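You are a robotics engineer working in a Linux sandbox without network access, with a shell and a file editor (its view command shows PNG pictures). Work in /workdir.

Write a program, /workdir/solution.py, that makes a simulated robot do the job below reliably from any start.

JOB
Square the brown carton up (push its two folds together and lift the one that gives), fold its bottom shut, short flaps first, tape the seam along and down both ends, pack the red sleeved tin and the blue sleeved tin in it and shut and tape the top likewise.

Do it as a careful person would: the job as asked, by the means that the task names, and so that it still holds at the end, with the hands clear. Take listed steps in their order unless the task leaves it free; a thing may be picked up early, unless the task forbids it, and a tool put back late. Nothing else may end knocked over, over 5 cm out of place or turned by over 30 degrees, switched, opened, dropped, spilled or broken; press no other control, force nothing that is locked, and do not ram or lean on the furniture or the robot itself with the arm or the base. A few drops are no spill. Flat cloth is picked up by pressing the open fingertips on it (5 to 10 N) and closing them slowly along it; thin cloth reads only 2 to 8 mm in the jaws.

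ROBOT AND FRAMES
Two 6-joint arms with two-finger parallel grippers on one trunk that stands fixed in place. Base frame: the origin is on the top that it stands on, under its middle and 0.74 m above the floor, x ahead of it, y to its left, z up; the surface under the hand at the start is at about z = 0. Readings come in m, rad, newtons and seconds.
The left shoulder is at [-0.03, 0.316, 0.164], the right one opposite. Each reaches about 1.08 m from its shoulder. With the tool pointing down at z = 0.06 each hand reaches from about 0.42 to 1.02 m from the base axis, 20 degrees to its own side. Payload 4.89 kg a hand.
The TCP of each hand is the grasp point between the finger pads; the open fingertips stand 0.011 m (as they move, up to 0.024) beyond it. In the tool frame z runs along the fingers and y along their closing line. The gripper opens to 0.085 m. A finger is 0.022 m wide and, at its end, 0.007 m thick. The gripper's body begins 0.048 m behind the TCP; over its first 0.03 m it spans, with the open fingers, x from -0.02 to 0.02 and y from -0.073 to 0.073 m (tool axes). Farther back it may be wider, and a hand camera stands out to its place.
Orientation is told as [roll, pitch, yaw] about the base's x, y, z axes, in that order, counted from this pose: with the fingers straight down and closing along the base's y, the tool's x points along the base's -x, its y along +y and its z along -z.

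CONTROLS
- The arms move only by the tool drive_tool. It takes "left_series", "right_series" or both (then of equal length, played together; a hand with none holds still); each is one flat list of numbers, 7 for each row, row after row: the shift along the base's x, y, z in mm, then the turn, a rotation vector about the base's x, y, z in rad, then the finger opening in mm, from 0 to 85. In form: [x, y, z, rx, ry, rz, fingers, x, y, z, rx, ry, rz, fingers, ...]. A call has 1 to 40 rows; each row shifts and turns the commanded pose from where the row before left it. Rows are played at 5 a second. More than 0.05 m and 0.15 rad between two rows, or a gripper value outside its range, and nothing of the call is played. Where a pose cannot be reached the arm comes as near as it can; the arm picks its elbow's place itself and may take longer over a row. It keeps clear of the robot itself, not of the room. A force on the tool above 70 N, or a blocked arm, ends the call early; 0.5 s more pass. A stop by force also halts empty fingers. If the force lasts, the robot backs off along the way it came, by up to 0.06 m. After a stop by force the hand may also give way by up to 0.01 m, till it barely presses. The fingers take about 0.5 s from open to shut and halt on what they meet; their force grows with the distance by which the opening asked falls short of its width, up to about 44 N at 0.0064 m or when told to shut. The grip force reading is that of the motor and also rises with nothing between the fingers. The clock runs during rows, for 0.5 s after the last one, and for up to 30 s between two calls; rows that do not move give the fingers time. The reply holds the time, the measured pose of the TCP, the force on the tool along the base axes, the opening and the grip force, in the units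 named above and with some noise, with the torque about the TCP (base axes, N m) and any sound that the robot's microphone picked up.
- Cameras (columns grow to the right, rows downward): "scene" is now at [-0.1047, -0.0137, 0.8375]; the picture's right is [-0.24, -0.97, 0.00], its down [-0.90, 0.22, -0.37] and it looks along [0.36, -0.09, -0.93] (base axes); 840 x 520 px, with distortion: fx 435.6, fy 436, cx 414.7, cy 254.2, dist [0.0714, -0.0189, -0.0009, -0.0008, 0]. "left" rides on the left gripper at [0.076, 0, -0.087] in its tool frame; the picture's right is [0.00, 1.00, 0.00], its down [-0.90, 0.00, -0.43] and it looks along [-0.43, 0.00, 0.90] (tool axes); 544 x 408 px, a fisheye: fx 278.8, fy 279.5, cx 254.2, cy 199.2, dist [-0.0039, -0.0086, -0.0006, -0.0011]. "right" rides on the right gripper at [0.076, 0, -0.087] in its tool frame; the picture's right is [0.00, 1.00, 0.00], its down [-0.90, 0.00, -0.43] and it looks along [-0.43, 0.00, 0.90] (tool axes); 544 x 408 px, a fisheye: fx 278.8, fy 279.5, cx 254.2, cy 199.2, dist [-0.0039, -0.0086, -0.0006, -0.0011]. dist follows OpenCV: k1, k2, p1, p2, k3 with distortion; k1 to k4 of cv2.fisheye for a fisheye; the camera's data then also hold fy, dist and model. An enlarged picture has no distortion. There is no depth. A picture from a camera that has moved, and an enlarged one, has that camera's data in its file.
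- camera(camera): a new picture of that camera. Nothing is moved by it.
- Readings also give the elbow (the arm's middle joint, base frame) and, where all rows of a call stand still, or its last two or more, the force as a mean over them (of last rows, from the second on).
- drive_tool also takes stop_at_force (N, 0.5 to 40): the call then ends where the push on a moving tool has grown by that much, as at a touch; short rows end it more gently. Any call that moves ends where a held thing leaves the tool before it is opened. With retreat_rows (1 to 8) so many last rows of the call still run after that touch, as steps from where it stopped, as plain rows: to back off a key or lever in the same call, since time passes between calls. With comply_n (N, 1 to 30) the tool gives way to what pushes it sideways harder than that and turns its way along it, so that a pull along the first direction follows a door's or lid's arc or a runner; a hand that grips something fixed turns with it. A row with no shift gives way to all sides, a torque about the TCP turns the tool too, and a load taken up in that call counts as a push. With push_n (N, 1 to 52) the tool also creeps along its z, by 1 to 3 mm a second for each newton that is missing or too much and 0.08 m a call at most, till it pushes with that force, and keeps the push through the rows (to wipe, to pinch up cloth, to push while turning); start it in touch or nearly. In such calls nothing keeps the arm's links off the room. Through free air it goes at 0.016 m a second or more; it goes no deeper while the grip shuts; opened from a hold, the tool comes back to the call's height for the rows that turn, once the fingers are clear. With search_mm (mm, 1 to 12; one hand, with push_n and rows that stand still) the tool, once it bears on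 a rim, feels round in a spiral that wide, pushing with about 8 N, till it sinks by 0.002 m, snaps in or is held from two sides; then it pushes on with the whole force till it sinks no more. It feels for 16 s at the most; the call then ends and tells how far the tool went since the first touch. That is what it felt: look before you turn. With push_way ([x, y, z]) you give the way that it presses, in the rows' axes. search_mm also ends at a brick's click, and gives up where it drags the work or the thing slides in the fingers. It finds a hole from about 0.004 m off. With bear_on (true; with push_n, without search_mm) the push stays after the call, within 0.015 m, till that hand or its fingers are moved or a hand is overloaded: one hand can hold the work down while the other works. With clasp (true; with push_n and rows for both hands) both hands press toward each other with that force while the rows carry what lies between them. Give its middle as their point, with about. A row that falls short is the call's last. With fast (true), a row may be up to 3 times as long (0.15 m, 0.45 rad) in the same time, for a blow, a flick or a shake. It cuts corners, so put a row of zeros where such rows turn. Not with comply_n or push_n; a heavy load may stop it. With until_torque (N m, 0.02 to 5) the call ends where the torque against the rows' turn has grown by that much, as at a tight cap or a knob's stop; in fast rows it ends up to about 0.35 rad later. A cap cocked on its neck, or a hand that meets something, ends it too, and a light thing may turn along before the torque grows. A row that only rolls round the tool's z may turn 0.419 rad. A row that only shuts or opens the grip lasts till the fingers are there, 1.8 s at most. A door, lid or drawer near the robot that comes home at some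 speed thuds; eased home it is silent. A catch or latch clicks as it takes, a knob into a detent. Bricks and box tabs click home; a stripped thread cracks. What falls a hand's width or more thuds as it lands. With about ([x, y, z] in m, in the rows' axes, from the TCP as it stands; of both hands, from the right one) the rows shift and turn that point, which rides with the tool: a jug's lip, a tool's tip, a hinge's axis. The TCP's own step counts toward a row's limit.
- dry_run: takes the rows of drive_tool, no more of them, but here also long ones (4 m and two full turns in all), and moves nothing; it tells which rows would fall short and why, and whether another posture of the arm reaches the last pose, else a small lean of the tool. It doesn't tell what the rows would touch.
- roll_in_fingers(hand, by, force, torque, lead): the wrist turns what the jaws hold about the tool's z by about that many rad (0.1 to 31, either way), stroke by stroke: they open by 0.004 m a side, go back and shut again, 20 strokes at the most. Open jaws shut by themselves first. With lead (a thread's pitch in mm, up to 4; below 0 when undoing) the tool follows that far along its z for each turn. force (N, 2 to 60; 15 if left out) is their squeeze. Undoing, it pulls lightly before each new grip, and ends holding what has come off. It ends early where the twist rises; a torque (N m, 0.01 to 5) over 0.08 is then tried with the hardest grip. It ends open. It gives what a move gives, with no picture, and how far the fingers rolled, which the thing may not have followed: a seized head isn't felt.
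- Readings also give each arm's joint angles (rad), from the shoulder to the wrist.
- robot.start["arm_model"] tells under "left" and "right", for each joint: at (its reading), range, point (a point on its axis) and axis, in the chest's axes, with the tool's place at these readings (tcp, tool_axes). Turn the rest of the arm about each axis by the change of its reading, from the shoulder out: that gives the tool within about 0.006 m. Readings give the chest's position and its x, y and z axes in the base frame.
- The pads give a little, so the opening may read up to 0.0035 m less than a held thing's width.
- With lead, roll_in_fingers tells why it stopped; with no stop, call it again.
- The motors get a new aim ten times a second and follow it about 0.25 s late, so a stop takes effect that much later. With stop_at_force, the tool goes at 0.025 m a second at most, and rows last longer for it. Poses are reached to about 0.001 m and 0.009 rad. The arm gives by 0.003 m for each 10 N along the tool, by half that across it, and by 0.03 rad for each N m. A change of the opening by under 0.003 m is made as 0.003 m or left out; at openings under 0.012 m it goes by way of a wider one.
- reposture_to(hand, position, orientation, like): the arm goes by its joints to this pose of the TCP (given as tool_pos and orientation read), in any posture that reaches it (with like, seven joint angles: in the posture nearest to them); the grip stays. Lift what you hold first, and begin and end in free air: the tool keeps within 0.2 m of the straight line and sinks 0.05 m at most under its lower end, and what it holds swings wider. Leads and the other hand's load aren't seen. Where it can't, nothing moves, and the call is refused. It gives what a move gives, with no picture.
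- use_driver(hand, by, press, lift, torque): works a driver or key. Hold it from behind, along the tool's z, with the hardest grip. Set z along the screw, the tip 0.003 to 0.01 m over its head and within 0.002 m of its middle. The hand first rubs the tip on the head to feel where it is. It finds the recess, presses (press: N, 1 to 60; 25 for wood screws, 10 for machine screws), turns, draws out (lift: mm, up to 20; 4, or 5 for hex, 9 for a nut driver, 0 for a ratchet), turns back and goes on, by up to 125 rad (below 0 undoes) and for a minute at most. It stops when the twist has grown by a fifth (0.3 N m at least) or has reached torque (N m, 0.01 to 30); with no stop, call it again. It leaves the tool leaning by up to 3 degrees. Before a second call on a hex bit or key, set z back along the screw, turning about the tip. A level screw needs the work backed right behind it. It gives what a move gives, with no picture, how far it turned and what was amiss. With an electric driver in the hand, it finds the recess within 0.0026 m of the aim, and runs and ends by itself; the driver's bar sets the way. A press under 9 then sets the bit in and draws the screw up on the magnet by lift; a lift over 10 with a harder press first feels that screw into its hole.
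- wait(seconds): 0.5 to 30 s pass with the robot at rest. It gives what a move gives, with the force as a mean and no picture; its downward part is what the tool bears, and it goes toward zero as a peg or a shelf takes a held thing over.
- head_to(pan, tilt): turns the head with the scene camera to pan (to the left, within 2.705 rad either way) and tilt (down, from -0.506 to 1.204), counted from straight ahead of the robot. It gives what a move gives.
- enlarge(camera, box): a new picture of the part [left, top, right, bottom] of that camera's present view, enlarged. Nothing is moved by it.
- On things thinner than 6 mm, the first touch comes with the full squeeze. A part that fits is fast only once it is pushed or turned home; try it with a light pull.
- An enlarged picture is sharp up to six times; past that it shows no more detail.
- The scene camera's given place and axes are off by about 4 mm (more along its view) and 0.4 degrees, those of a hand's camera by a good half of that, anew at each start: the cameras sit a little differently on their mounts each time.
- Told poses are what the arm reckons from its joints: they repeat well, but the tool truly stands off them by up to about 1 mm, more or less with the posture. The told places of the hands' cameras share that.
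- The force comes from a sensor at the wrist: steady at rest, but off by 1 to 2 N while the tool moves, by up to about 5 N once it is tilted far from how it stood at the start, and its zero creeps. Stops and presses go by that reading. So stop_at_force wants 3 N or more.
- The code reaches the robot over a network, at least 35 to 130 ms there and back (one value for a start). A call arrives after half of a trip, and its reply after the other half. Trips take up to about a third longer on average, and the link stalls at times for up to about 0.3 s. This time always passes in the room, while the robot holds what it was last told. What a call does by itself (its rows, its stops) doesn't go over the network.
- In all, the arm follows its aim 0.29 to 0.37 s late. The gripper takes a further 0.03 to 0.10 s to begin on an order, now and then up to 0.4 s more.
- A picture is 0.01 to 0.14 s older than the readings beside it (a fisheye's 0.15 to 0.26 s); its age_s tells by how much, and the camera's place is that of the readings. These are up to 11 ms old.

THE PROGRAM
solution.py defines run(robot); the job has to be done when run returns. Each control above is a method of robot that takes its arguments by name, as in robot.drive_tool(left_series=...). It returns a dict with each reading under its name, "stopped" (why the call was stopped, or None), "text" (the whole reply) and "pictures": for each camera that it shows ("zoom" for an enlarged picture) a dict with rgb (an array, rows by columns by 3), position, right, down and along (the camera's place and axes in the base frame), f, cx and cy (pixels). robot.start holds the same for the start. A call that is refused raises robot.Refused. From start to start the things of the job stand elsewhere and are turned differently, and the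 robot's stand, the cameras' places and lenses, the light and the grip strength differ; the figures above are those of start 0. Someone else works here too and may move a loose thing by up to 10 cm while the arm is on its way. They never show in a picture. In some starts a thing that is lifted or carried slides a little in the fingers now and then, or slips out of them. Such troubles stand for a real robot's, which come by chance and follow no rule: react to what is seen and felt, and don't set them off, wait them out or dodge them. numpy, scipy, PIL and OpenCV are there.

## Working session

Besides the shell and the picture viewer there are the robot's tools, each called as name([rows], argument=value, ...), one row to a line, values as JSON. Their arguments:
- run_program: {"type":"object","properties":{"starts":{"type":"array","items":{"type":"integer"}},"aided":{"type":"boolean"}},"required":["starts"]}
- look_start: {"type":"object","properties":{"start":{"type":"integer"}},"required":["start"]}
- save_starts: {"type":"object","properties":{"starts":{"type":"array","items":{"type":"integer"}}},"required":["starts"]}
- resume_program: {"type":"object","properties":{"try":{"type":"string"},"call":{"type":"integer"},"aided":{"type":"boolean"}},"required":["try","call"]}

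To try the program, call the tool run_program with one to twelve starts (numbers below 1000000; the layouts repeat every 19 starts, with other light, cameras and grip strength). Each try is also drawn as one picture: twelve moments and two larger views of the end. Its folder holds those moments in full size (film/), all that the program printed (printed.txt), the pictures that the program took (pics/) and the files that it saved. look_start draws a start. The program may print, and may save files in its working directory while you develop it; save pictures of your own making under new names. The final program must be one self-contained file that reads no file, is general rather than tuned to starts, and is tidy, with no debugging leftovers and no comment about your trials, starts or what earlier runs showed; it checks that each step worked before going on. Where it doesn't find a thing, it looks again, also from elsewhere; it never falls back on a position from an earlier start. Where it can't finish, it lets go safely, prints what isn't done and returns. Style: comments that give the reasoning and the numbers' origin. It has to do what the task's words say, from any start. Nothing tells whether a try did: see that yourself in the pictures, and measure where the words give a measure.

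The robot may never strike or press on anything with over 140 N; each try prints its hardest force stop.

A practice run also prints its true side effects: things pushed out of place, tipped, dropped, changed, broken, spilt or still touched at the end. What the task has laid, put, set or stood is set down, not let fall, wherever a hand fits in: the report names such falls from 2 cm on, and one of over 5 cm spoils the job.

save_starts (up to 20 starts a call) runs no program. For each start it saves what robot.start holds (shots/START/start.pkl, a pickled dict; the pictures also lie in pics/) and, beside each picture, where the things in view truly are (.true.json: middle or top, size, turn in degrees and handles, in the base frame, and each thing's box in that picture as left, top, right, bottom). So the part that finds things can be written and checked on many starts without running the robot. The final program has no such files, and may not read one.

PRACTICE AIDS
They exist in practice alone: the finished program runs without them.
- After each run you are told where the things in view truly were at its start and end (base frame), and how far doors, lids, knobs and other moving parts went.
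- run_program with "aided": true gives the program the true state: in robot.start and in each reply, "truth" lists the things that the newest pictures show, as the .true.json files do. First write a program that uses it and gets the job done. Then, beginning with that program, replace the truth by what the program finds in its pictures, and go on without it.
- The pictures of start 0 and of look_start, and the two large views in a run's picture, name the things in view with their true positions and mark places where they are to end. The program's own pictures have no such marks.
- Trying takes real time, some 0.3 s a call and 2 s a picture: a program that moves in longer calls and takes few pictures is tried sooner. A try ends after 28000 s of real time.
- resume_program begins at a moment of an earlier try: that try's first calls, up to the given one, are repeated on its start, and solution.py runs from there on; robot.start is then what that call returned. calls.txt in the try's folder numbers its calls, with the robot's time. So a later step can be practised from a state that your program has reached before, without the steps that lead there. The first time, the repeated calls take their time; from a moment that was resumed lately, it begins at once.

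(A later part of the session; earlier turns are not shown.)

```bash
cd /workdir; python3 - <<'E'
s=open('solution.py').read()
s=s.replace("g=grasp(-25,1,-0.06)","g=grasp(-25,-1,-0.06)")
s=s.replace("t=b.truth['red tape gun']; print(t)","t=b.truth.get('red tape gun',{'centre':[0.33,-0.36,0],'yaw':110}); print(t)")
s=s.replace("b.rep_to('right',T(Z*0.06)@P@g@T([0,0,-0.06]),1)","b.go(right=T(Z*0.06)@P@g@T([0,0,-0.06]))")
s=s.replace("print(b.truth['red tape gun'])","print(b.truth.get('red tape gun'))")
open('solution.py','w').write(s)
E
python3 dev/mock.py 1 "[0.699, -0.202, 2.321, 2.538, 1.287, -0.845]" "[0.421, -0.244, 2.26, 2.109, 1.077, -1.093]" 2>&1 | tail; tail -2 runs/025_start1/calls.txt
```

```text
!! line 8 left (-0.005, 'fingers-Ofingers', 0) [ 0.79 -0.32  2.27  2.39  1.33 -0.76]
!! line 8 right (-0.004, 'fingers-Ofingers', 0) [ 0.37 -0.2   2.09  1.95  1.07 -1.15]
!! line 11 right (-0.004, 'camera-shoulder', 20) [ 0.   -0.5   2.63  1.72  1.44  0.29]
!! line 11 right (-0.019, 'camera-shoulder', 3) [ 0.03 -0.44  2.72  1.86  1.43  0.31]
!! line 11 right (-0.019, 'camera-shoulder', 0) [ 0.03 -0.44  2.72  1.86  1.43  0.31]
!! line 13 right (-0.018, 'camera-shoulder', 0) [-0.11 -0.18  2.67  2.69  1.96 -2.07]
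mock done 15 calls; q {'left': [-0.052, -0.567, 2.088, 1.521, 1.571, -0.052], 'right': [0.422, 0.123, 1.217, 0.576, 0.938, 0.007]}
109 419.1 s enlarge
110 423.1 s drive_tool
```

```bash
cd /workdir; cat > /tmp/s3.py <<'E'
import sys; sys.path.insert(0,'dev'); from xlib import *
G=T([0.229,-0.25,0],rot(Z,rad(-18)))
for be in(-35,-30,-25,-15,-5,0):
  for x in(-0.05,-0.06,-0.075):
    print(be,x,[(c,f,clear('right',ik('right',G@grasp(be,c,x),f),op=0.05),round(ik('right',G@grasp(be,c,x),f)[5],1)) for c in(1,-1) for f in(1,-1)], room('right',ik('right',G@grasp(be,-1,x),1),{'roll':gunboxes(G)['roll']},0.05))
E
python3 /tmp/s3.py | sed 's/np.float64//g' | cut -c1-250
```

```text
-35 -0.05 [(1, 1, (0.03, 'block-shoulder'), (-2.9)), (1, -1, (0.023, 'w3-fore'), (0.2)), (-1, 1, (-0.001, 'camera-shoulder'), (0.2)), (-1, -1, (-0.001, 'camera-shoulder'), (-2.9))] (-0.008, 'links-roll')
-35 -0.06 [(1, 1, (0.022, 'block-shoulder'), (-2.9)), (1, -1, (0.022, 'block-shoulder'), (0.2)), (-1, 1, (-0.008, 'camera-shoulder'), (0.2)), (-1, -1, (-0.008, 'camera-shoulder'), (-2.9))] (-0.003, 'links-roll')
-35 -0.075 [(1, 1, (0.012, 'block-shoulder'), (-2.9)), (1, -1, (0.012, 'block-shoulder'), (0.3)), (-1, 1, (-0.018, 'camera-shoulder'), (0.3)), (-1, -1, (-0.018, 'camera-shoulder'), (-2.9))] (0.009, 'links-roll')
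-30 -0.05 [(1, 1, (0.024, 'block-shoulder'), (-2.9)), (1, -1, (0.024, 'block-shoulder'), (0.3)), (-1, 1, (-0.007, 'camera-shoulder'), (0.3)), (-1, -1, (-0.007, 'camera-shoulder'), (-2.9))] (-0.005, 'links-roll')
-30 -0.06 [(1, 1, (0.017, 'block-shoulder'), (-2.9)), (1, -1, (0.017, 'block-shoulder'), (0.3)), (-1, 1, (-0.014, 'camera-shoulder'), (0.3)), (-1, -1, (-0.014, 'camera-shoulder'), (-2.9))] (0.001, 'links-roll')
-30 -0.075 [(1, 1, (0.007, 'block-shoulder'), (-2.8)), (1, -1, (0.007, 'block-shoulder'), (0.3)), (-1, 1, (-0.023, 'camera-shoulder'), (0.3)), (-1, -1, (-0.023, 'camera-shoulder'), (-2.8))] (0.013, 'links-roll')
-25 -0.05 [(1, 1, (0.019, 'block-shoulder'), (-2.8)), (1, -1, (0.019, 'block-shoulder'), (0.3)), (-1, 1, (-0.013, 'camera-shoulder'), (0.3)), (-1, -1, (-0.013, 'camera-shoulder'), (-2.8))] (-0.001, 'links-roll')
-25 -0.06 [(1, 1, (0.012, 'block-shoulder'), (-2.8)), (1, -1, (0.012, 'block-shoulder'), (0.3)), (-1, 1, (-0.019, 'camera-shoulder'), (0.3)), (-1, -1, (-0.019, 'camera-shoulder'), (-2.8))] (0.005, 'links-roll')
-25 -0.075 [(1, 1, (0.003, 'block-shoulder'), (-2.8)), (1, -1, (0.003, 'block-shoulder'), (0.3)), (-1, 1, (-0.027, 'camera-shoulder'), (0.3)), (-1, -1, (-0.027, 'camera-shoulder'), (-2.8))] (0.018, 'links-roll')
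-15 -0.05 [(1, 1, (0.003, 'w1-base'), (-2.8)), (1, -1, (0.012, 'block-shoulder'), (0.4)), (-1, 1, (-0.019, 'camera-shoulder'), (0.4)), (-1, -1, (-0.019, 'camera-shoulder'), (-2.8))] (0.006, 'links-roll')
-15 -0.06 [(1, 1, (-0.001, 'w1-base'), (-2.7)), (1, -1, (0.007, 'block-shoulder'), (0.4)), (-1, 1, (-0.023, 'camera-shoulder'), (0.4)), (-1, -1, (-0.023, 'camera-shoulder'), (-2.7))] (0.013, 'links-roll')
-15 -0.075 [(1, 1, (-0.007, 'w1-base'), (-2.7)), (1, -1, (-0.0, 'block-shoulder'), (0.4)), (-1, 1, (-0.028, 'camera-shoulder'), (0.4)), (-1, -1, (-0.028, 'camera-shoulder'), (-2.7))] (0.026, 'links-roll')
-5 -0.05 [(1, 1, (-0.02, 'w1-base'), (-2.6)), (1, -1, (0.013, 'block-shoulder'), (0.5)), (-1, 1, (-0.02, 'w1-base'), (0.5)), (-1, -1, (-0.015, 'camera-shoulder'), (-2.6))] (0.013, 'links-roll')
-5 -0.06 [(1, 1, (-0.023, 'w1-base'), (-2.6)), (1, -1, (0.009, 'block-shoulder'), (0.5)), (-1, 1, (-0.023, 'w1-base'), (0.5)), (-1, -1, (-0.018, 'camera-shoulder'), (-2.6))] (0.021, 'links-roll')
-5 -0.075 [(1, 1, (-0.026, 'w1-base'), (-2.6)), (1, -1, (0.005, 'block-shoulder'), (0.6)), (-1, 1, (-0.026, 'w1-base'), (0.6)), (-1, -1, (-0.019, 'camera-shoulder'), (-2.6))] (0.035, 'links-roll')
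0 -0.05 [(1, 1, (-0.031, 'w1-base'), (-2.6)), (1, -1, (0.013, 'w2-upper'), (0.6)), (-1, 1, (-0.031, 'w1-base'), (0.6)), (-1, -1, (-0.01, 'camera-shoulder'), (-2.6))] (0.017, 'links-roll')
0 -0.06 [(1, 1, (-0.033, 'w1-base'), (-2.5)), (1, -1, (0.01, 'w2-upper'), (0.6)), (-1, 1, (-0.033, 'w1-base'), (0.6)), (-1, -1, (-0.011, 'camera-shoulder'), (-2.5))] (0.025, 'links-roll')
0 -0.075 [(1, 1, (-0.035, 'w1-base'), (-2.5)), (1, -1, (0.007, 'w2-upper'), (0.7)), (-1, 1, (-0.035, 'w1-base'), (0.7)), (-1, -1, (-0.011, 'camera-shoulder'), (-2.5))] (0.039, 'links-roll')
```

```bash
cd /workdir; python3 - <<'E'
s=open('solution.py').read()
s=s.replace("g=grasp(-25,-1,-0.06)","g=grasp(-10,1,-0.055)")
s=s.replace("b.go(right=[T([0.33,-0.25,0.25],down(0)),T(Z*0.1)@G@g,G@g@T([0,0,-0.04])],gr=55)","b.go(right=T([0.36,-0.3,0.32],down(0))); b.rep_to('right',T(Z*0.2+X*0.08)@G@g,-1); b.go(right=[T(Z*0.1)@G@g,G@g@T([0,0,-0.04])],gr=55)")
s=s.replace("b.go(right=T(Z*0.06)@P@g@T([0,0,-0.06]))","b.go(right=b.by('right',Z*0.12)); b.rep_to('right',T(Z*0.18)@P@g@T([0,0,-0.06]),1)")
open('solution.py','w').write(s)
E
python3 dev/mock.py 1 "[0.699, -0.202, 2.321, 2.538, 1.287, -0.845]" "[0.421, -0.244, 2.26, 2.109, 1.077, -1.093]" 2>&1 | tail
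```

```text
!! line 8 left (-0.005, 'fingers-Ofingers', 0) [ 0.79 -0.32  2.27  2.39  1.33 -0.76]
!! line 8 right (-0.004, 'fingers-Ofingers', 0) [ 0.37 -0.2   2.09  1.95  1.07 -1.15]
!! rep right (-0.5, 'limit3')
!! line 11 right (-0.5, 'limit3', 0) [ 0.12  0.04  2.38 -0.88 -1.5   0.43]
!! line 16 right (-0.5, 'limit3', 2) [-0.24 -0.03  1.89 -1.19 -1.72 -2.17]
mock done 16 calls; q {'left': [-0.052, -0.567, 2.088, 1.521, 1.571, -0.052], 'right': [0.422, 0.123, 1.217, 0.576, 0.938, 0.007]}
```

```bash
cd /workdir; python3 - <<'E'
s=open('solution.py').read()
s=s.replace("T(Z*0.2+X*0.08)@G@g","T(Z*0.14+X*0.03)@G@g").replace("b.by('right',Z*0.12)","b.by('right',Z*0.03)")
open('solution.py','w').write(s)
E
python3 dev/mock.py 1 "[0.699, -0.202, 2.321, 2.538, 1.287, -0.845]" "[0.421, -0.244, 2.26, 2.109, 1.077, -1.093]" 2>&1 | tail
```

```text
!! line 8 left (-0.005, 'fingers-Ofingers', 0) [ 0.79 -0.32  2.27  2.39  1.33 -0.76]
!! line 8 right (-0.004, 'fingers-Ofingers', 0) [ 0.37 -0.2   2.09  1.95  1.07 -1.15]
!! rep right (-0.5, 'limit3')
!! line 11 right (-0.5, 'limit3', 0) [ 0.12  0.04  2.38 -0.88 -1.5   0.43]
mock done 16 calls; q {'left': [-0.052, -0.567, 2.088, 1.521, 1.571, -0.052], 'right': [0.422, 0.123, 1.217, 0.576, 0.938, 0.007]}
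```

```bash
cd /workdir; cat > /tmp/s3.py <<'E'
import sys; sys.path.insert(0,'dev'); from xlib import *
G=T([0.229,-0.25,0],rot(Z,rad(-18)))
for be in(-10,0):
  for dz,dx in((0.1,0),(0.12,0),(0.14,0),(0.14,-0.01),(0.18,0),(0.14,0.03)):
    q=ik('right',T(Z*dz+X*dx)@G@grasp(be,1,-0.055),-1); print(be,dz,dx,q,clear('right',q))
E
python3 /tmp/s3.py
```

```text
-10 0.1 0 [ 0.1416 -0.1075  2.3112 -1.0949 -1.4943  0.4497] (0.005, 'links-shoulder')
-10 0.12 0 [ 0.1416 -0.1429  2.279  -1.1625 -1.4943  0.4497] (-0.5, 'limit3')
-10 0.14 0 [ 0.1416 -0.1739  2.2446 -1.2279 -1.4943  0.4497] (-0.5, 'limit3')
-10 0.14 -0.01 [ 0.1503 -0.1972  2.2624 -1.2327 -1.4929  0.4583] (-0.5, 'limit3')
-10 0.18 0 [ 0.1416 -0.2235  2.1698  4.9308 -1.4943  0.4497] (-0.5, 'limit3')
-10 0.14 0.03 [ 0.1204 -0.1044  2.1875 -1.2171 -1.4976  0.4288] (-0.5, 'limit3')
0 0.1 0 [ 0.2705 -0.1898  2.318  -1.0134 -1.5708  0.5847] (0.01, 'links-shoulder')
0 0.12 0 [ 0.2705 -0.2214  2.2826 -1.0804 -1.5708  0.5847] (0.015, 'links-shoulder')
0 0.14 0 [ 0.2705 -0.2484  2.2451 -1.1449 -1.5708  0.5847] (0.021, 'w3-fore')
0 0.14 -0.01 [ 0.2891 -0.2681  2.2588 -1.1509 -1.5708  0.6032] (0.015, 'links-shoulder')
0 0.18 0 [ 0.2705 -0.2901  2.1646 -1.2671 -1.5708  0.5847] (-0.5, 'limit3')
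0 0.14 0.03 [ 0.2256 -0.1865  2.1991 -1.1289 -1.5708  0.5398] (0.021, 'w3-fore')
```

```bash
cd /workdir; python3 - <<'E'
s=open('solution.py').read()
s=s.replace("T(Z*0.14+X*0.03)@G@g","T(Z*0.13+X*0.01)@G@g").replace("grasp(-10,1,-0.055)","grasp(0,1,-0.055)")
open('solution.py','w').write(s)
E
python3 dev/mock.py 1 "[0.699, -0.202, 2.321, 2.538, 1.287, -0.845]" "[0.421, -0.244, 2.26, 2.109, 1.077, -1.093]" 2>&1 | tail
```

```text
!! line 8 left (-0.005, 'fingers-Ofingers', 0) [ 0.79 -0.32  2.27  2.39  1.33 -0.76]
!! line 8 right (-0.004, 'fingers-Ofingers', 0) [ 0.37 -0.2   2.09  1.95  1.07 -1.15]
mock done 16 calls; q {'left': [-0.052, -0.567, 2.088, 1.521, 1.571, -0.052], 'right': [0.422, 0.123, 1.217, 0.576, 0.938, 0.007]}
```

resume_program(try="025_start1", call=110, aided=true)

```text
start 1: the program ran to its end; ended at 473 s after 24 calls; force stops 8, the hardest at 97 N; side effects: none; picture: runs/026_start1/film.png
truly, at the start (base frame, m): brown carton middle [0.305, 0.1, 0.002], turned -83.0 degrees; red sleeved tin middle [0.218, 0.287, 0.021], turned -137.0 degrees; brown carton inside top [0.261, 0.095, 0.079], turned -83.0 degrees; blue sleeved tin middle [0.439, 0.297, 0.021], turned -126.0 degrees; leaflet middle [0.578, -0.007, 0.133], turned -95.0 degrees; flat strap middle [0.418, 0.75, 0.015], turned -90.0 degrees; flat strap middle [0.466, 0.75, 0.015], turned -90.0 degrees; brown carton left top flap middle [0.386, 0.135, 0.008], turned to 0.0 degrees (shut 90.0, open 0.0); brown carton front top flap middle [0.393, 0.111, 0.002], turned to 0.0 degrees (shut 90.0, open 0.0); brown carton back top flap middle [0.411, -0.038, 0.011], turned to 0.0 degrees (shut 90.0, open 0.0); leaflet middle [0.597, 0.75, 0.133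], turned -90.0 degrees; brown carton left wall middle [0.302, 0.125, 0.008], turned to 2.0 degrees (shut 90.0, open 0.0); brown carton back wall middle [0.323, -0.049, 0.011], turned to 178.0 degrees (shut 90.0, open 0.0); tack pin middle [0.324, 0.495, 0.025], turned -90.0 degrees; tack pin middle [0.281, 0.495, 0.025], turned -90.0 degrees; tack pin middle [0.238, 0.495, 0.025], turned -90.0 degrees
truly, at the end (base frame, m): brown carton middle [0.116, -0.085, 0.104], turned -8.0 degrees; red sleeved tin middle [0.218, 0.287, 0.021], turned -137.0 degrees; blue sleeved tin middle [0.439, 0.297, 0.021], turned -126.0 degrees; brown carton left top flap middle [0.205, -0.012, 0.205], turned to 0.1 degrees (shut 90.0, open 0.0); brown carton left wall middle [0.192, -0.096, 0.205], turned to 89.9 degrees (shut 90.0, open 0.0); thumb nut middle [0.324, 0.395, 0.018], turned -90.0 degrees; thumb nut middle [0.281, 0.395, 0.018], turned -90.0 degrees; tack pin middle [0.324, 0.45, 0.025], turned -90.0 degrees; thumb nut middle [0.238, 0.395, 0.018], turned -90.0 degrees; tack pin middle [0.281, 0.45, 0.025], turned -90.0 degrees; tack pin middle [0.238, 0.45, 0.025], turned -90.0 degrees; thumb nut middle [0.195, 0.395, 0.018], turned -90.0 degrees; end handle middle [0.425, 0.407, 0.009], turned -90.0 degrees; tack pin middle [0.324, 0.495, 0.025], turned -90.0 degrees; tack pin middle [0.281, 0.495, 0.025], turned -90.0 degrees; tack pin middle [0.195, 0.45, 0.025], turned -90.0 degrees
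truly, parts that move: brown carton left top flap turns from 90 (shut) to 0 (open) degrees: 0 at the start, 0 to 0.1 on the way, 0.1 at the end; brown carton front top flap turns from 90 (shut) to 0 (open) degrees: 0 at the start, 0 to 17.1 on the way, 5.2 at the end; brown carton back top flap turns from 90 (shut) to 0 (open) degrees: 0 at the start, -14.1 to 0.7 on the way, -0.1 at the end; brown carton left wall turns from 90 (shut) to 0 (open) degrees: 2 at the start, 2 to 90.5 on the way, 89.9 at the end; brown carton back wall turns from 90 (shut) to 0 (open) degrees: 178 at the start, 89.5 to 178 on the way, 90 at the end; brown carton left bottom flap turns from 90 (shut) to 0 (open) degrees: 71.5 at the start, 71.5 to 139 on the way, 87.1 at the end; brown carton right bottom flap turns from 90 (shut) to 0 (open) degrees: 71.2 at the start, 71.2 to 138.9 on the way, 87 at the end; brown carton back bottom flap turns from 90 (shut) to 0 (open) degrees: 0 at the start, 0 to 90.4 on the way, 51.1 at the end
g t=441 |r p[238,-162,177] F[1.4,4.4,23.9] M[0.87,0.24,-0.15] w53.9 {stops so far: 3,the hardest at 94 N}
moved t=442 |r p[226,-166,180] F[1.4,-2.3,16.8] M[0.56,0.15,-0.02] w43.0 STOP row 3 (right hand): the force on the tool passed its limit at 97 N (the readings are from after the stop) {stops so far: 4,the hardest at 97 N}
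{'name': 'red tape gun', 'centre': [0.229, -0.25, 0.029], 'size': [0.307, 0.125, 0.058], 'yaw': -18.0, 'tilt': 0, 'foot_top_z': [0.0, 0.058], 'handles': [[0.134, -0.238, 0.029]]}
g t=466 |r p[140,-230,200] F[-1.4,0.9,21.1] M[0.53,-0.1,0.04] w29.0 {stops so far: 7,the hardest at 97 N}
lift t=468 |r p[145,-230,200] F[-0.4,0.2,3.4] M[0.01,-0.09,0.01] w29.7 STOP row 3 (right hand): the force on the tool passed its limit at 81 N (the readings are from after the stop) {stops so far: 8,the hardest at 97 N}
{'name': 'red tape gun', 'centre': [0.229, -0.25, 0.029], 'size': [0.307, 0.125, 0.058], 'yaw': -18.0, 'tilt': 0, 'foot_top_z': [0.0, 0.058], 'handles': [[0.134, -0.238, 0.029]]}
over t=472 |r p[285,-16,465] F[1.0,-1.5,-0.2] M[0.05,0.08,-0.13] w29.7 {stops so far: 8,the hardest at 97 N}
{'name': 'red tape gun', 'centre': [0.229, -0.25, 0.029], 'size': [0.307, 0.125, 0.058], 'yaw': -18.0, 'tilt': 0, 'foot_top_z': [0.0, 0.058], 'handles': [[0.134, -0.238, 0.029]]}
```

View /workdir/runs/026_start1/film.png

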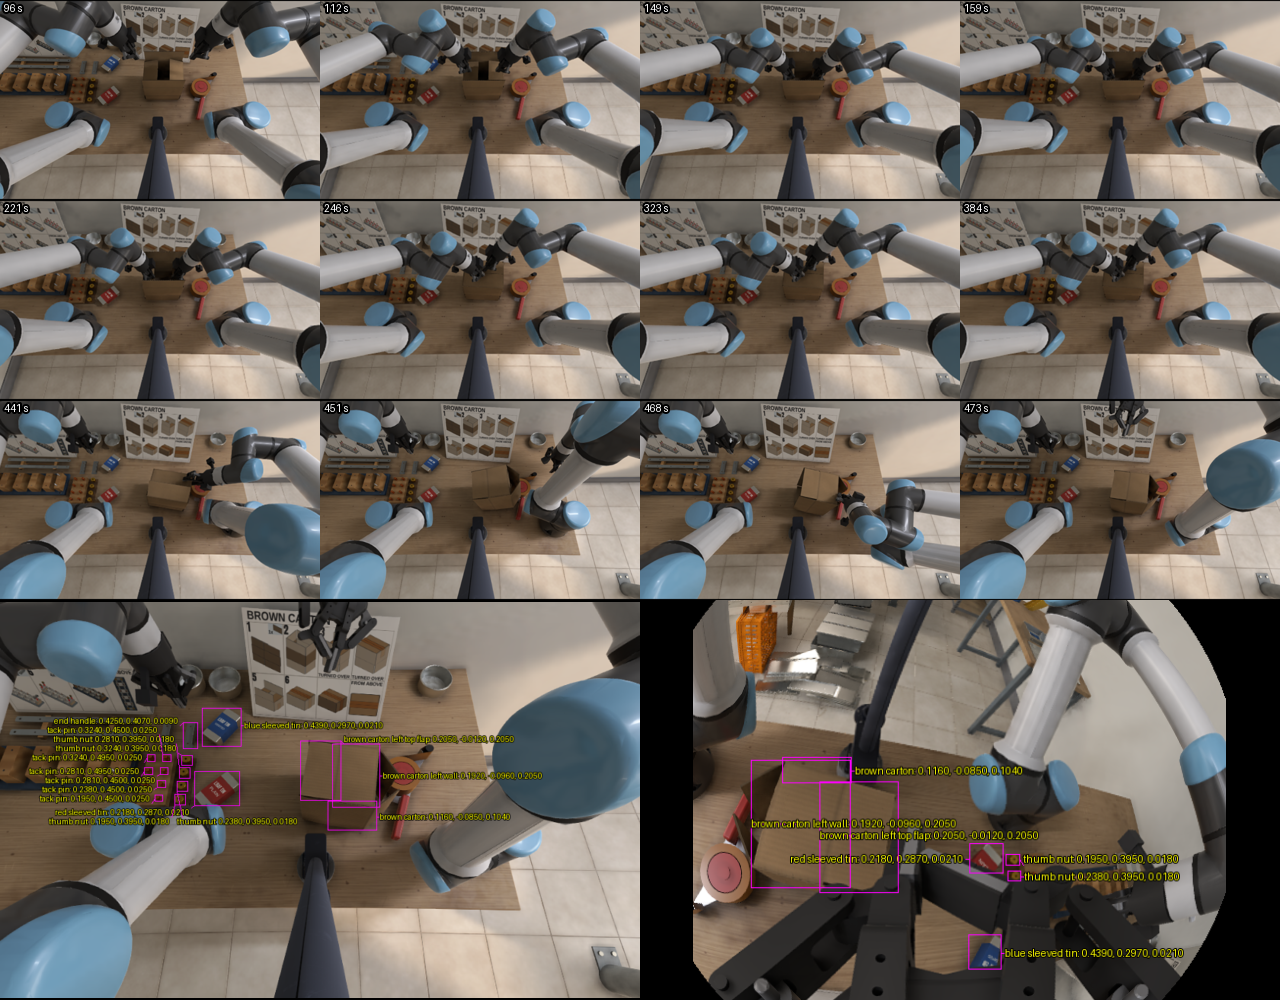

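```bash
cd /workdir; head -5 runs/026_start1/printed.txt | cut -c1-300; tail -25 runs/026_start1/calls.txt
```

```text
g t=441 |r p[238,-162,177] F[1.4,4.4,23.9] M[0.87,0.24,-0.15] w53.9 {stops so far: 3,the hardest at 94 N}
moved t=442 |r p[226,-166,180] F[1.4,-2.3,16.8] M[0.56,0.15,-0.02] w43.0 STOP row 3 (right hand): the force on the tool passed its limit at 97 N (the readings are from after the stop) {stops so far: 4,the hardest at 97 N}
{'name': 'red tape gun', 'centre': [0.229, -0.25, 0.029], 'size': [0.307, 0.125, 0.058], 'yaw': -18.0, 'tilt': 0, 'foot_top_z': [0.0, 0.058], 'handles': [[0.134, -0.238, 0.029]]}
g t=466 |r p[140,-230,200] F[-1.4,0.9,21.1] M[0.53,-0.1,0.04] w29.0 {stops so far: 7,the hardest at 97 N}
lift t=468 |r p[145,-230,200] F[-0.4,0.2,3.4] M[0.01,-0.09,0.01] w29.7 STOP row 3 (right hand): the force on the tool passed its limit at 81 N (the readings are from after the stop) {stops so far: 8,the hardest at 97 N}
110 423.1 s drive_tool
111 425.5 s drive_tool
112 429.3 s drive_tool
113 432.7 s drive_tool
114 436.5 s reposture_to
115 437.7 s drive_tool
116 439.3 s drive_tool
117 441.1 s drive_tool
118 442.2 s drive_tool
119 444.3 s drive_tool
120 446.5 s drive_tool
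121 450.4 s drive_tool
122 450.5 s camera
123 451.5 s drive_tool
124 457.0 s reposture_to
125 458.4 s drive_tool
126 459.9 s drive_tool
127 466.3 s drive_tool
128 466.4 s camera
129 467.6 s drive_tool
130 467.6 s camera
131 471.2 s drive_tool
132 472.3 s wait
133 472.4 s camera
134 472.5 s enlarge
```

```bash
cd /workdir
python3 - <<'E'
s=open('dev/xlib.py').read()
s=s.replace("""                for h in paths: s.cmd[h]=s.pose(h)
                return r""","""                for h in paths: s.cmd[h]=s.pose(h)
                if 'limit' in r['stopped'] or 'block' in r['stopped']: s.rep('ABORT'); s.cam(); raise RuntimeError('stop')
                return r""")
open('dev/xlib.py','w').write(s)
E
dev/mk.sh <<'E'
def run(robot):
    b=Bot(robot); A=np.array; c=A([0.281,-0.029,0.1775])
    def F(h,a,r=0.055):
        n=X if h=='left' else -X; e=Y if h=='left' else -Y; a=rad(a); Rm=frame(unit(lean(-e,rad(28))+0.12*n),e)
        nf=n*np.cos(a)-Z*np.sin(a); p=c-n*0.075+(Z*np.cos(a)+n*np.sin(a))*r-nf*0.004+e*0.012
        return at(p,Rm,sup(Rm,0,nf))
    As=range(90,29,-10)
    b.go(left=[F('left',a) for a in As],right=[F('right',a) for a in As],step=0.015)
    b.go(left=[b.by('left',Z*0.05),T([0.33,0.3,0.3],down(0))],right=b.by('right',Z*0.05))
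    G=T([0.229,-0.25,0],rot(Z,rad(-18))); g=grasp(-33,-1,-0.058)
    b.go(right=[T([0.33,-0.27,0.25],down(0)),G@g@T([0,0,-0.16]),G@g@T([0,0,-0.05])],gr=45); b.go(right=T(Z*0.002)@G@g,step=0.01); b.go(gr=0,n=4); b.rep('g',['right'])
    P=T([0.33,-0.36,0],rot(Z,rad(110)))
    b.go(right=[T(Z*0.03+X*0.02)@G@g,T(Z*0.04)@T([0.3,-0.33,0],rot(Z,rad(10)))@g,T(Z*0.04)@P@g],step=0.02); b.rep('moved',['right']); b.go(right=T(Z*0.002)@P@g,step=0.006); b.go(gr=45,n=4)
    b.go(right=P@g@T([0,0,-0.08])); b.cam(); t=b.truth.get('red tape gun',{'centre':[0.33,-0.36,0],'yaw':110}); print(t)
    P=T(t['centre'][:2]+[0],rot(Z,rad(t['yaw']))); g=grasp(40,-1,-0.06)
    b.go(right=T(Z*0.06)@P@g@T([0,0,-0.06]))
    b.go(right=P@g@T([0,0,-0.04])); b.go(right=P@g,step=0.01); b.go(gr=0,n=4); b.rep('g',['right']); b.cam()
    b.go(right=[T(Z*0.04)@P@g,T(Z*0.3)@P@g],step=0.02); b.rep('lift',['right']); b.cam(); print(b.truth.get('red tape gun'))
    s=rot(Z,rad(-3))@-Y; c=A([0.281,-0.029,0])
    W=lambda a,z,ph: gunpose(c+s*a+Z*z,s,rad(ph))@g
    b.go(right=W(-0.07,0.27,25)); b.wait(); b.rep('over',['right']); b.zoom(c+Z*0.25,0.2); print(b.truth.get('red tape gun'))
E
python3 dev/mock.py 1 "[0.699, -0.202, 2.321, 2.538, 1.287, -0.845]" "[0.421, -0.244, 2.26, 2.109, 1.077, -1.093]" 2>&1 | tail
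```

```text
!! line 8 left (-0.005, 'fingers-Ofingers', 0) [ 0.79 -0.32  2.27  2.39  1.33 -0.76]
!! line 8 right (-0.004, 'fingers-Ofingers', 0) [ 0.37 -0.2   2.09  1.95  1.07 -1.15]
!! line 11 right (-0.009, 'camera-shoulder', 4) [-0.02 -0.31  2.67  1.81  1.41  0.25]
!! line 11 right (-0.009, 'camera-shoulder', 0) [-0.02 -0.31  2.67  1.81  1.41  0.25]
!! line 13 right (0.002, 'camera-shoulder', 0) [ 0.01 -0.1   2.69  2.8   2.11 -1.97]
mock done 15 calls; q {'left': [-0.052, -0.567, 2.088, 1.521, 1.571, -0.052], 'right': [0.422, 0.123, 1.217, 0.576, 0.938, 0.007]}
```

resume_program(try="025_start1", call=110, aided=true)

```text
start 1: the program ran to its end; ended at 467 s after 21 calls; force stops 0; side effects: order tape gun is still touched; picture: runs/027_start1/film.png
truly, at the start (base frame, m): brown carton middle [0.305, 0.1, 0.002], turned -83.0 degrees; red sleeved tin middle [0.218, 0.287, 0.021], turned -137.0 degrees; brown carton inside top [0.261, 0.095, 0.079], turned -83.0 degrees; blue sleeved tin middle [0.439, 0.297, 0.021], turned -126.0 degrees; leaflet middle [0.578, -0.007, 0.133], turned -95.0 degrees; flat strap middle [0.418, 0.75, 0.015], turned -90.0 degrees; flat strap middle [0.466, 0.75, 0.015], turned -90.0 degrees; brown carton left top flap middle [0.386, 0.135, 0.008], turned to 0.0 degrees (shut 90.0, open 0.0); brown carton front top flap middle [0.393, 0.111, 0.002], turned to 0.0 degrees (shut 90.0, open 0.0); brown carton back top flap middle [0.411, -0.038, 0.011], turned to 0.0 degrees (shut 90.0, open 0.0); leaflet middle [0.597, 0.75, 0.133], turned -90.0 degrees; brown carton left wall middle [0.302, 0.125, 0.008], turned to 2.0 degrees (shut 90.0, open 0.0); brown carton back wall middle [0.323,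 -0.049, 0.011], turned to 178.0 degrees (shut 90.0, open 0.0); tack pin middle [0.324, 0.495, 0.025], turned -90.0 degrees; tack pin middle [0.281, 0.495, 0.025], turned -90.0 degrees; tack pin middle [0.238, 0.495, 0.025], turned -90.0 degrees
truly, at the end (base frame, m): brown carton middle [0.205, -0.024, 0.127], turned -93.0 degrees; red sleeved tin middle [0.218, 0.287, 0.021], turned -137.0 degrees; blue sleeved tin middle [0.439, 0.297, 0.021], turned -126.0 degrees; red tape gun middle [0.283, 0.027, 0.419], turned 86.0 degrees; brown carton back bottom flap middle [0.328, -0.032, 0.201], turned to 52.2 degrees (shut 90.0, open 0.0); brown carton front bottom flap middle [0.235, -0.026, 0.201], turned to 51.9 degrees (shut 90.0, open 0.0); brown carton left wall middle [0.288, 0.073, 0.127], turned to 89.6 degrees (shut 90.0, open 0.0); thumb nut middle [0.324, 0.395, 0.018], turned -90.0 degrees; brown carton left bottom flap middle [0.285, 0.035, 0.175], turned to 87.3 degrees (shut 90.0, open 0.0); thumb nut middle [0.281, 0.395, 0.018], turned -90.0 degrees; brown carton right bottom flap middle [0.278, -0.093, 0.175], turned to 87.3 degrees (shut 90.0, open 0.0); tack pin middle [0.324, 0.45, 0.025], turned -90.0 degrees; thumb nut middle [0.238, 0.395, 0.018], turned -90.0 degrees; tack pin middle [0.281, 0.45, 0.025], turned -90.0 degrees; tack pin middle [0.238, 0.45, 0.025], turned -90.0 degrees; thumb nut middle [0.195, 0.395, 0.018], turned -90.0 degrees
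truly, parts that move: brown carton left top flap turns from 90 (shut) to 0 (open) degrees: 0 at the start, 0 to 0 on the way, -0 at the end; brown carton front top flap turns from 90 (shut) to 0 (open) degrees: 0 at the start, 0 to 0.6 on the way, 0.6 at the end; brown carton back top flap turns from 90 (shut) to 0 (open) degrees: 0 at the start, 0 to 0 on the way, 0 at the end; brown carton left wall turns from 90 (shut) to 0 (open) degrees: 2 at the start, 2 to 89.7 on the way, 89.6 at the end; brown carton back wall turns from 90 (shut) to 0 (open) degrees: 178 at the start, 90.3 to 178 on the way, 90.4 at the end; brown carton front bottom flap turns from 90 (shut) to 0 (open) degrees: 88.2 at the start, 51.9 to 88.2 on the way, 51.9 at the end; brown carton back bottom flap turns from 90 (shut) to 0 (open) degrees: 88.3 at the start, 52.2 to 88.3 on the way, 52.2 at the end; brown carton left bottom flap turns from 90 (shut) to 0 (open) degrees: 89.6 at the start, 87.3 to 89.6 on the way, 87.3 at the end
REACH roached as far as the arm can: row 5 (row 5: the arm would meet the robot's body; short by 0.01 m and 0.0 rad)
g t=438 |r p[173,-250,42] F[0.7,-0.2,0.3] M[0.05,0.16,-0.04] w22.0
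moved t=444 |r p[366,-408,73] F[0.0,0.0,-4.6] M[-0.27,-0.2,0.0] w22.0
{'name': 'red tape gun', 'centre': [0.333, -0.366, 0.029], 'size': [0.307, 0.125, 0.058], 'yaw': 110.0, 'tilt': 0, 'foot_top_z': [0.0, 0.058], 'handles': [[0.382, -0.447, 0.029]]}
g t=457 |r p[370,-416,32] F[0.9,-0.2,-0.6] M[0.04,0.15,0.09] w22.0
lift t=461 |r p[370,-416,332] F[1.3,-0.2,-5.0] M[-0.2,-0.03,0.1] w22.0
{'name': 'red tape gun', 'centre': [0.333, -0.365, 0.329], 'size': [0.307, 0.125, 0.058], 'yaw': 110.0, 'tilt': 0, 'foot_top_z': [0.299, 0.358], 'handles': [[0.382, -0.447, 0.329]]}
over t=466 |r p[284,-15,466] F[1.6,-1.6,-4.2] M[-0.23,0.05,-0.13] w22.0
{'name': 'red tape gun', 'centre': [0.283, 0.027, 0.419], 'size': [0.307, 0.125, 0.058], 'yaw': 86.0, 'tilt': 90, 'foot_top_z': [0.253, 0.584], 'handles': [[0.28, -0.028, 0.496]]}
```

```bash
cd /workdir; tail -1 runs/027_start1/calls.txt; dev/mk.sh <<'E'
def run(robot):
    b=Bot(robot); A=np.array; g=grasp(40,-1,-0.06); b.grip['right']=0
    s=rot(Z,rad(-3))@-Y; c=A([0.281,-0.029,0])
    W=lambda a,z,ph: gunpose(c+s*a+Z*z,s,rad(ph))@g
    b.go(left=look(A([0.25,0.3,0.3]),c+Z*0.17,down(rad(-90))))
    b.go(right=W(-0.07,0.245,25),step=0.01)
    for z in(0.22,0.2,0.194,0.19,0.187):
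        b.go(right=W(-0.07,z,25),step=0.004,stop_at_force=15); b.wait(); b.rep('z%.3f'%z,['right']); b.cam('left'); b.carton()
    for a in(-0.04,0.0,0.04,0.08):
        b.go(right=W(a,0.187,25),step=0.006); b.rep('a%.2f'%a,['right']); b.cam('left'); b.carton()
    b.zoom(c+Z*0.18,0.13,'left'); b.zoom(c+Z*0.18,0.13)
    b.go(right=W(0.08,0.25,25),step=0.006,stop_at_force=15); b.rep('up',['right']); b.zoom(c+Z*0.18,0.13,'left'); b.carton()
E
python3 dev/mock.py 1 "[-0.052, -0.567, 2.088, 1.521, 1.571, -0.052]" "[0.422, 0.123, 1.217, 0.576, 0.938, 0.007]" 2>&1 | tail
```

```text
131 466.6 s enlarge
mock done 12 calls; q {'left': [-0.401, -0.954, 2.323, 1.129, 0.851, -2.019], 'right': [0.112, -0.075, 1.45, 0.491, 1.166, -0.235]}
```

resume_program(try="027_start1", call=131, aided=true)

```text
start 1: the program ran to its end; ended at 497 s after 32 calls; force stops 0; side effects: order tape gun is still touched; picture: runs/028_start1/film.png
truly, at the start (base frame, m): brown carton middle [0.305, 0.1, 0.002], turned -83.0 degrees; red sleeved tin middle [0.218, 0.287, 0.021], turned -137.0 degrees; brown carton inside top [0.261, 0.095, 0.079], turned -83.0 degrees; blue sleeved tin middle [0.439, 0.297, 0.021], turned -126.0 degrees; leaflet middle [0.578, -0.007, 0.133], turned -95.0 degrees; flat strap middle [0.418, 0.75, 0.015], turned -90.0 degrees; flat strap middle [0.466, 0.75, 0.015], turned -90.0 degrees; brown carton left top flap middle [0.386, 0.135, 0.008], turned to 0.0 degrees (shut 90.0, open 0.0); brown carton front top flap middle [0.393, 0.111, 0.002], turned to 0.0 degrees (shut 90.0, open 0.0); brown carton back top flap middle [0.411, -0.038, 0.011], turned to 0.0 degrees (shut 90.0, open 0.0); leaflet middle [0.597, 0.75, 0.133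], turned -90.0 degrees; brown carton left wall middle [0.302, 0.125, 0.008], turned to 2.0 degrees (shut 90.0, open 0.0); brown carton back wall middle [0.323, -0.049, 0.011], turned to 178.0 degrees (shut 90.0, open 0.0); tack pin middle [0.324, 0.495, 0.025], turned -90.0 degrees; tack pin middle [0.281, 0.495, 0.025], turned -90.0 degrees; tack pin middle [0.238, 0.495, 0.025], turned -90.0 degrees
truly, at the end (base frame, m): brown carton middle [0.187, -0.028, 0.127], turned -92.0 degrees; red sleeved tin middle [0.218, 0.287, 0.021], turned -137.0 degrees; brown carton inside top [0.264, -0.031, 0.171], turned -92.0 degrees; blue sleeved tin middle [0.439, 0.297, 0.021], turned -126.0 degrees; red tape gun middle [0.277, -0.123, 0.398], turned 85.0 degrees; brown carton left bottom flap middle [0.266, 0.032, 0.175], turned to 87.4 degrees (shut 90.0, open 0.0); brown carton left wall middle [0.268, 0.07, 0.127], turned to 89.6 degrees (shut 90.0, open 0.0); brown carton front bottom flap middle [0.217, -0.029, 0.201], turned to 51.9 degrees (shut 90.0, open 0.0); brown carton back bottom flap middle [0.31, -0.034, 0.2], turned to 53.2 degrees (shut 90.0, open 0.0); brown carton left top flap middle [0.268, 0.07, 0.042], turned to -0.0 degrees (shut 90.0, open 0.0); brown carton right bottom flap middle [0.262, -0.095, 0.175], turned to 87.5 degrees (shut 90.0, open 0.0); brown carton back wall middle [0.341, -0.035, 0.127], turned to 90.4 degrees (shut 90.0, open 0.0); brown carton right wall middle [0.26, -0.133, 0.127], turned to 89.6 degrees (shut 90.0, open 0.0); brown carton front top flap middle [0.188, -0.028, 0.038], turned to 1.9 degrees (shut 90.0, open 0.0); thumb nut middle [0.238, 0.395, 0.018], turned -90.0 degrees; thumb nut middle [0.281, 0.395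, 0.018], turned -90.0 degrees
truly, parts that move: brown carton left top flap turns from 90 (shut) to 0 (open) degrees: 0 at the start, 0 to 0 on the way, -0 at the end; brown carton front top flap turns from 90 (shut) to 0 (open) degrees: 0 at the start, 0 to 9.4 on the way, 1.9 at the end; brown carton back top flap turns from 90 (shut) to 0 (open) degrees: 0 at the start, -0.6 to 0.7 on the way, -0.6 at the end; brown carton left wall turns from 90 (shut) to 0 (open) degrees: 2 at the start, 2 to 89.7 on the way, 89.6 at the end; brown carton back wall turns from 90 (shut) to 0 (open) degrees: 178 at the start, 90.3 to 178 on the way, 90.4 at the end; brown carton front bottom flap turns from 90 (shut) to 0 (open) degrees: 88.2 at the start, 51.9 to 88.2 on the way, 51.9 at the end; brown carton back bottom flap turns from 90 (shut) to 0 (open) degrees: 88.3 at the start, 52.2 to 90.3 on the way, 53.2 at the end; brown carton left bottom flap turns from 90 (shut) to 0 (open) degrees: 89.6 at the start, 87.3 to 90 on the way, 87.4 at the end
z0.220 t=475 |r p[285,-15,417] F[2.1,-1.3,-0.9] M[-0.01,-0.14,-0.21] w22.0
 bb=66 bt=0 bw=90 fb=60 ft=3 lb=88 lt=-0 lw=90 rb=88 rw=90 [[0.195, -0.025, 0.126], -92.0, 90]
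z0.200 t=478 |r p[286,-16,397] F[2.7,-1.1,1.2] M[0.02,-0.22,-0.19] w22.0
 bb=82 bt=0 bw=90 fb=75 ft=7 lb=89 lt=-0 lw=90 rb=89 rw=90 [[0.19, -0.025, 0.126], -92.0, 90]
z0.194 t=480 |r p[285,-16,391] F[2.9,-1.3,1.7] M[0.11,-0.3,-0.2] w22.0
 bb=86 bt=0 bw=90 fb=80 ft=8 lb=89 lt=-0 lw=90 rb=90 rw=90 [[0.188, -0.024, 0.126], -92.0, 90]
z0.190 t=482 |r p[286,-16,387] F[3.4,-1.0,2.2] M[0.07,-0.26,-0.14] w22.0
 bb=90 bt=0 bw=90 fb=83 ft=8 lb=90 lt=-0 lw=90 rb=90 rw=90 [[0.188, -0.025, 0.126], -92.0, 90]
z0.187 t=484 |r p[286,-15,386] F[3.4,-2.7,8.2] M[0.09,-0.26,-0.13] w22.0
 bb=90 bt=0 bw=90 fb=83 ft=8 lb=90 lt=-0 lw=90 rb=90 rw=90 [[0.188, -0.024, 0.126], -92.0, 90]
a-0.04 t=486 |r p[284,-44,385] F[2.4,0.7,4.7] M[0.56,-0.34,-0.21] w22.0
 bb=90 bt=0 bw=90 fb=83 ft=8 lb=90 lt=-0 lw=90 rb=90 rw=90 [[0.188, -0.025, 0.126], -92.0, 90]
a0.00 t=489 |r p[282,-85,385] F[3.5,0.9,5.3] M[0.58,-0.35,-0.16] w22.0
 bb=90 bt=-0 bw=90 fb=83 ft=9 lb=90 lt=-0 lw=90 rb=90 rw=90 [[0.188, -0.025, 0.126], -92.0, 90]
a0.04 t=491 |r p[280,-125,385] F[3.1,1.1,5.3] M[0.61,-0.38,-0.23] w22.0
 bb=90 bt=-0 bw=90 fb=83 ft=9 lb=90 lt=-0 lw=90 rb=90 rw=90 [[0.187, -0.025, 0.126], -92.0, 90]
a0.08 t=493 |r p[278,-164,385] F[3.3,0.3,5.0] M[0.63,-0.37,-0.25] w22.0
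 bb=90 bt=-1 bw=90 fb=83 ft=9 lb=90 lt=-0 lw=90 rb=90 rw=90 [[0.186, -0.025, 0.126], -92.0, 90]
up t=497 |r p[277,-165,445] F[1.3,-1.7,-4.2] M[-0.18,0.1,-0.16] w22.0
 bb=53 bt=-1 bw=90 fb=52 ft=2 lb=87 lt=-0 lw=90 rb=88 rw=90 [[0.187, -0.028, 0.127], -92.0, 90]
```

```bash
cd /workdir; python3 dev/mont.py last 3 500 1:; ls runs/028*/pics | grep png
```

```text
/workdir/runs/028_start1 15
169_zoom.png
175_left.png
178_left.png
181_left.png
184_left.png
187_left.png
189_left.png
191_left.png
193_left.png
195_left.png
196_left.png
197_zoom.png
198_scene.png
199_zoom.png
201_left.png
202_zoom.png
```

View /workdir/runs/028_start1/pics/197_zoom.png

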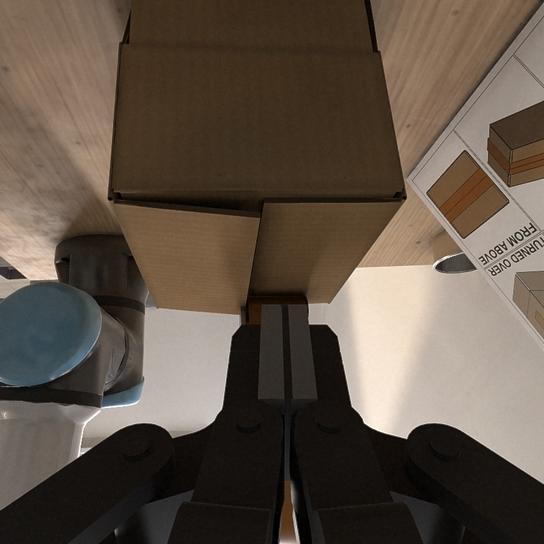

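```bash
cd /workdir; python3 dev/mont.py 004 2 640 zoom; cp v/a.png v/m0.png; python3 dev/mont.py 028 2 640 169 199
```

```text
/workdir/runs/004_start10 4
/workdir/runs/028_start1 2
```

View /workdir/v/m0.png

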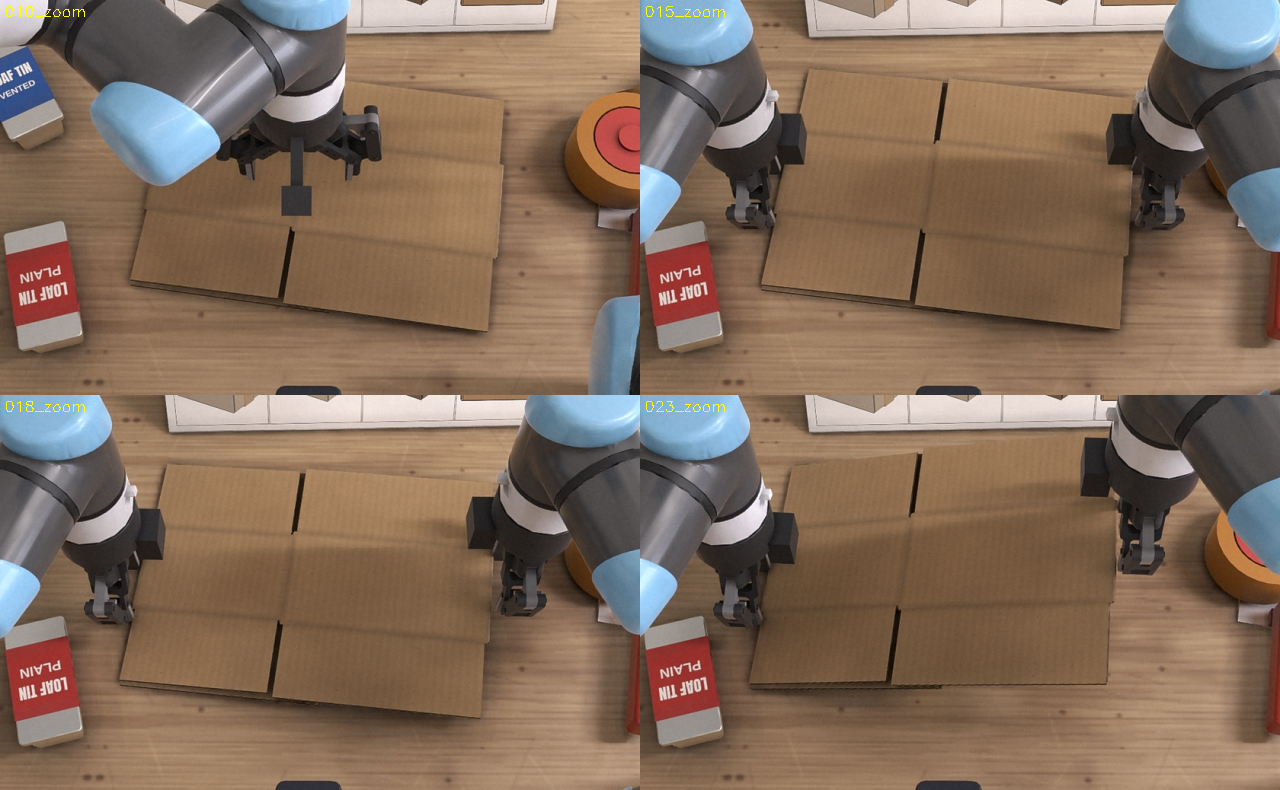

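View /workdir/v/a.png

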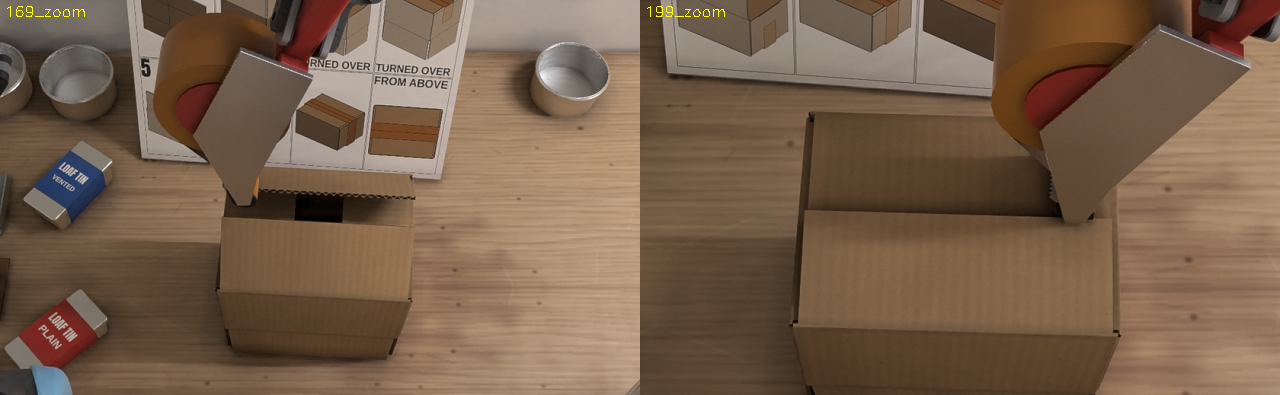

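```bash
cd /workdir; dev/mk.sh <<'E'
def run(robot):
    b=Bot(robot); A=np.array; g=grasp(40,-1,-0.06); b.grip['right']=0
    s=rot(Z,rad(-3))@-Y; c=A([0.281,-0.029,0])
    W=lambda a,z,ph: gunpose(c+s*a+Z*z,s,rad(ph))@g
    b.go(right=W(0.0,0.27,25))
    b.go(left=look(A([0.27,0.14,0.25]),c+Z*0.28,down(rad(90))),gl=50); b.zoom(c+Z*0.285,0.06,'left')
    H=lambda z: hold(c-s*0.085+Z*z,87,40,1,50)
    b.go(left=H(0.25)); b.go(left=H(0.178),step=0.005,stop_at_force=15); b.rep('hold'); b.cam(); b.carton()
    b.go(left=H(0.175),step=0.005); b.rep('hold'); b.cam(); b.carton()
    b.go(right=W(-0.02,0.2,25),step=0.01)
    b.go(right=W(-0.02,0.186,25),step=0.003); b.wait(1); b.rep('z',['right']); b.cam(); b.carton()
    for a in(0.03,0.08):
        b.go(right=W(a,0.186,25),step=0.006); b.rep('a%.2f'%a,['right']); b.zoom(c+Z*0.18,0.13)
    b.go(right=W(0.1,0.187,45),step=0.006); b.rep('e',['right'])
    b.go(right=[W(0.102+0.009*np.sin(t),0.178+0.009*np.cos(t),48) for t in(0.4,0.8,1.2,1.57)],step=0.004); b.rep('round')
    b.go(right=W(0.112,0.12,48),step=0.004); b.rep('down'); b.zoom(c+Z*0.18,0.13); b.carton()
    b.go(right=W(0.15,0.12,48),step=0.004,stop_at_force=12); b.rep('away'); b.zoom(c+Z*0.18,0.13)
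E
python3 dev/mock.py 1 "[-0.052, -0.567, 2.088, 1.521, 1.571, -0.052]" "[0.422, 0.123, 1.217, 0.576, 0.938, 0.007]" 2>&1 | tail
```

```text
mock done 13 calls; q {'left': [0.269, -0.389, 2.469, 2.258, 0.892, -1.291], 'right': [-0.383, -0.128, 1.992, 0.748, 1.366, -0.868]}
```

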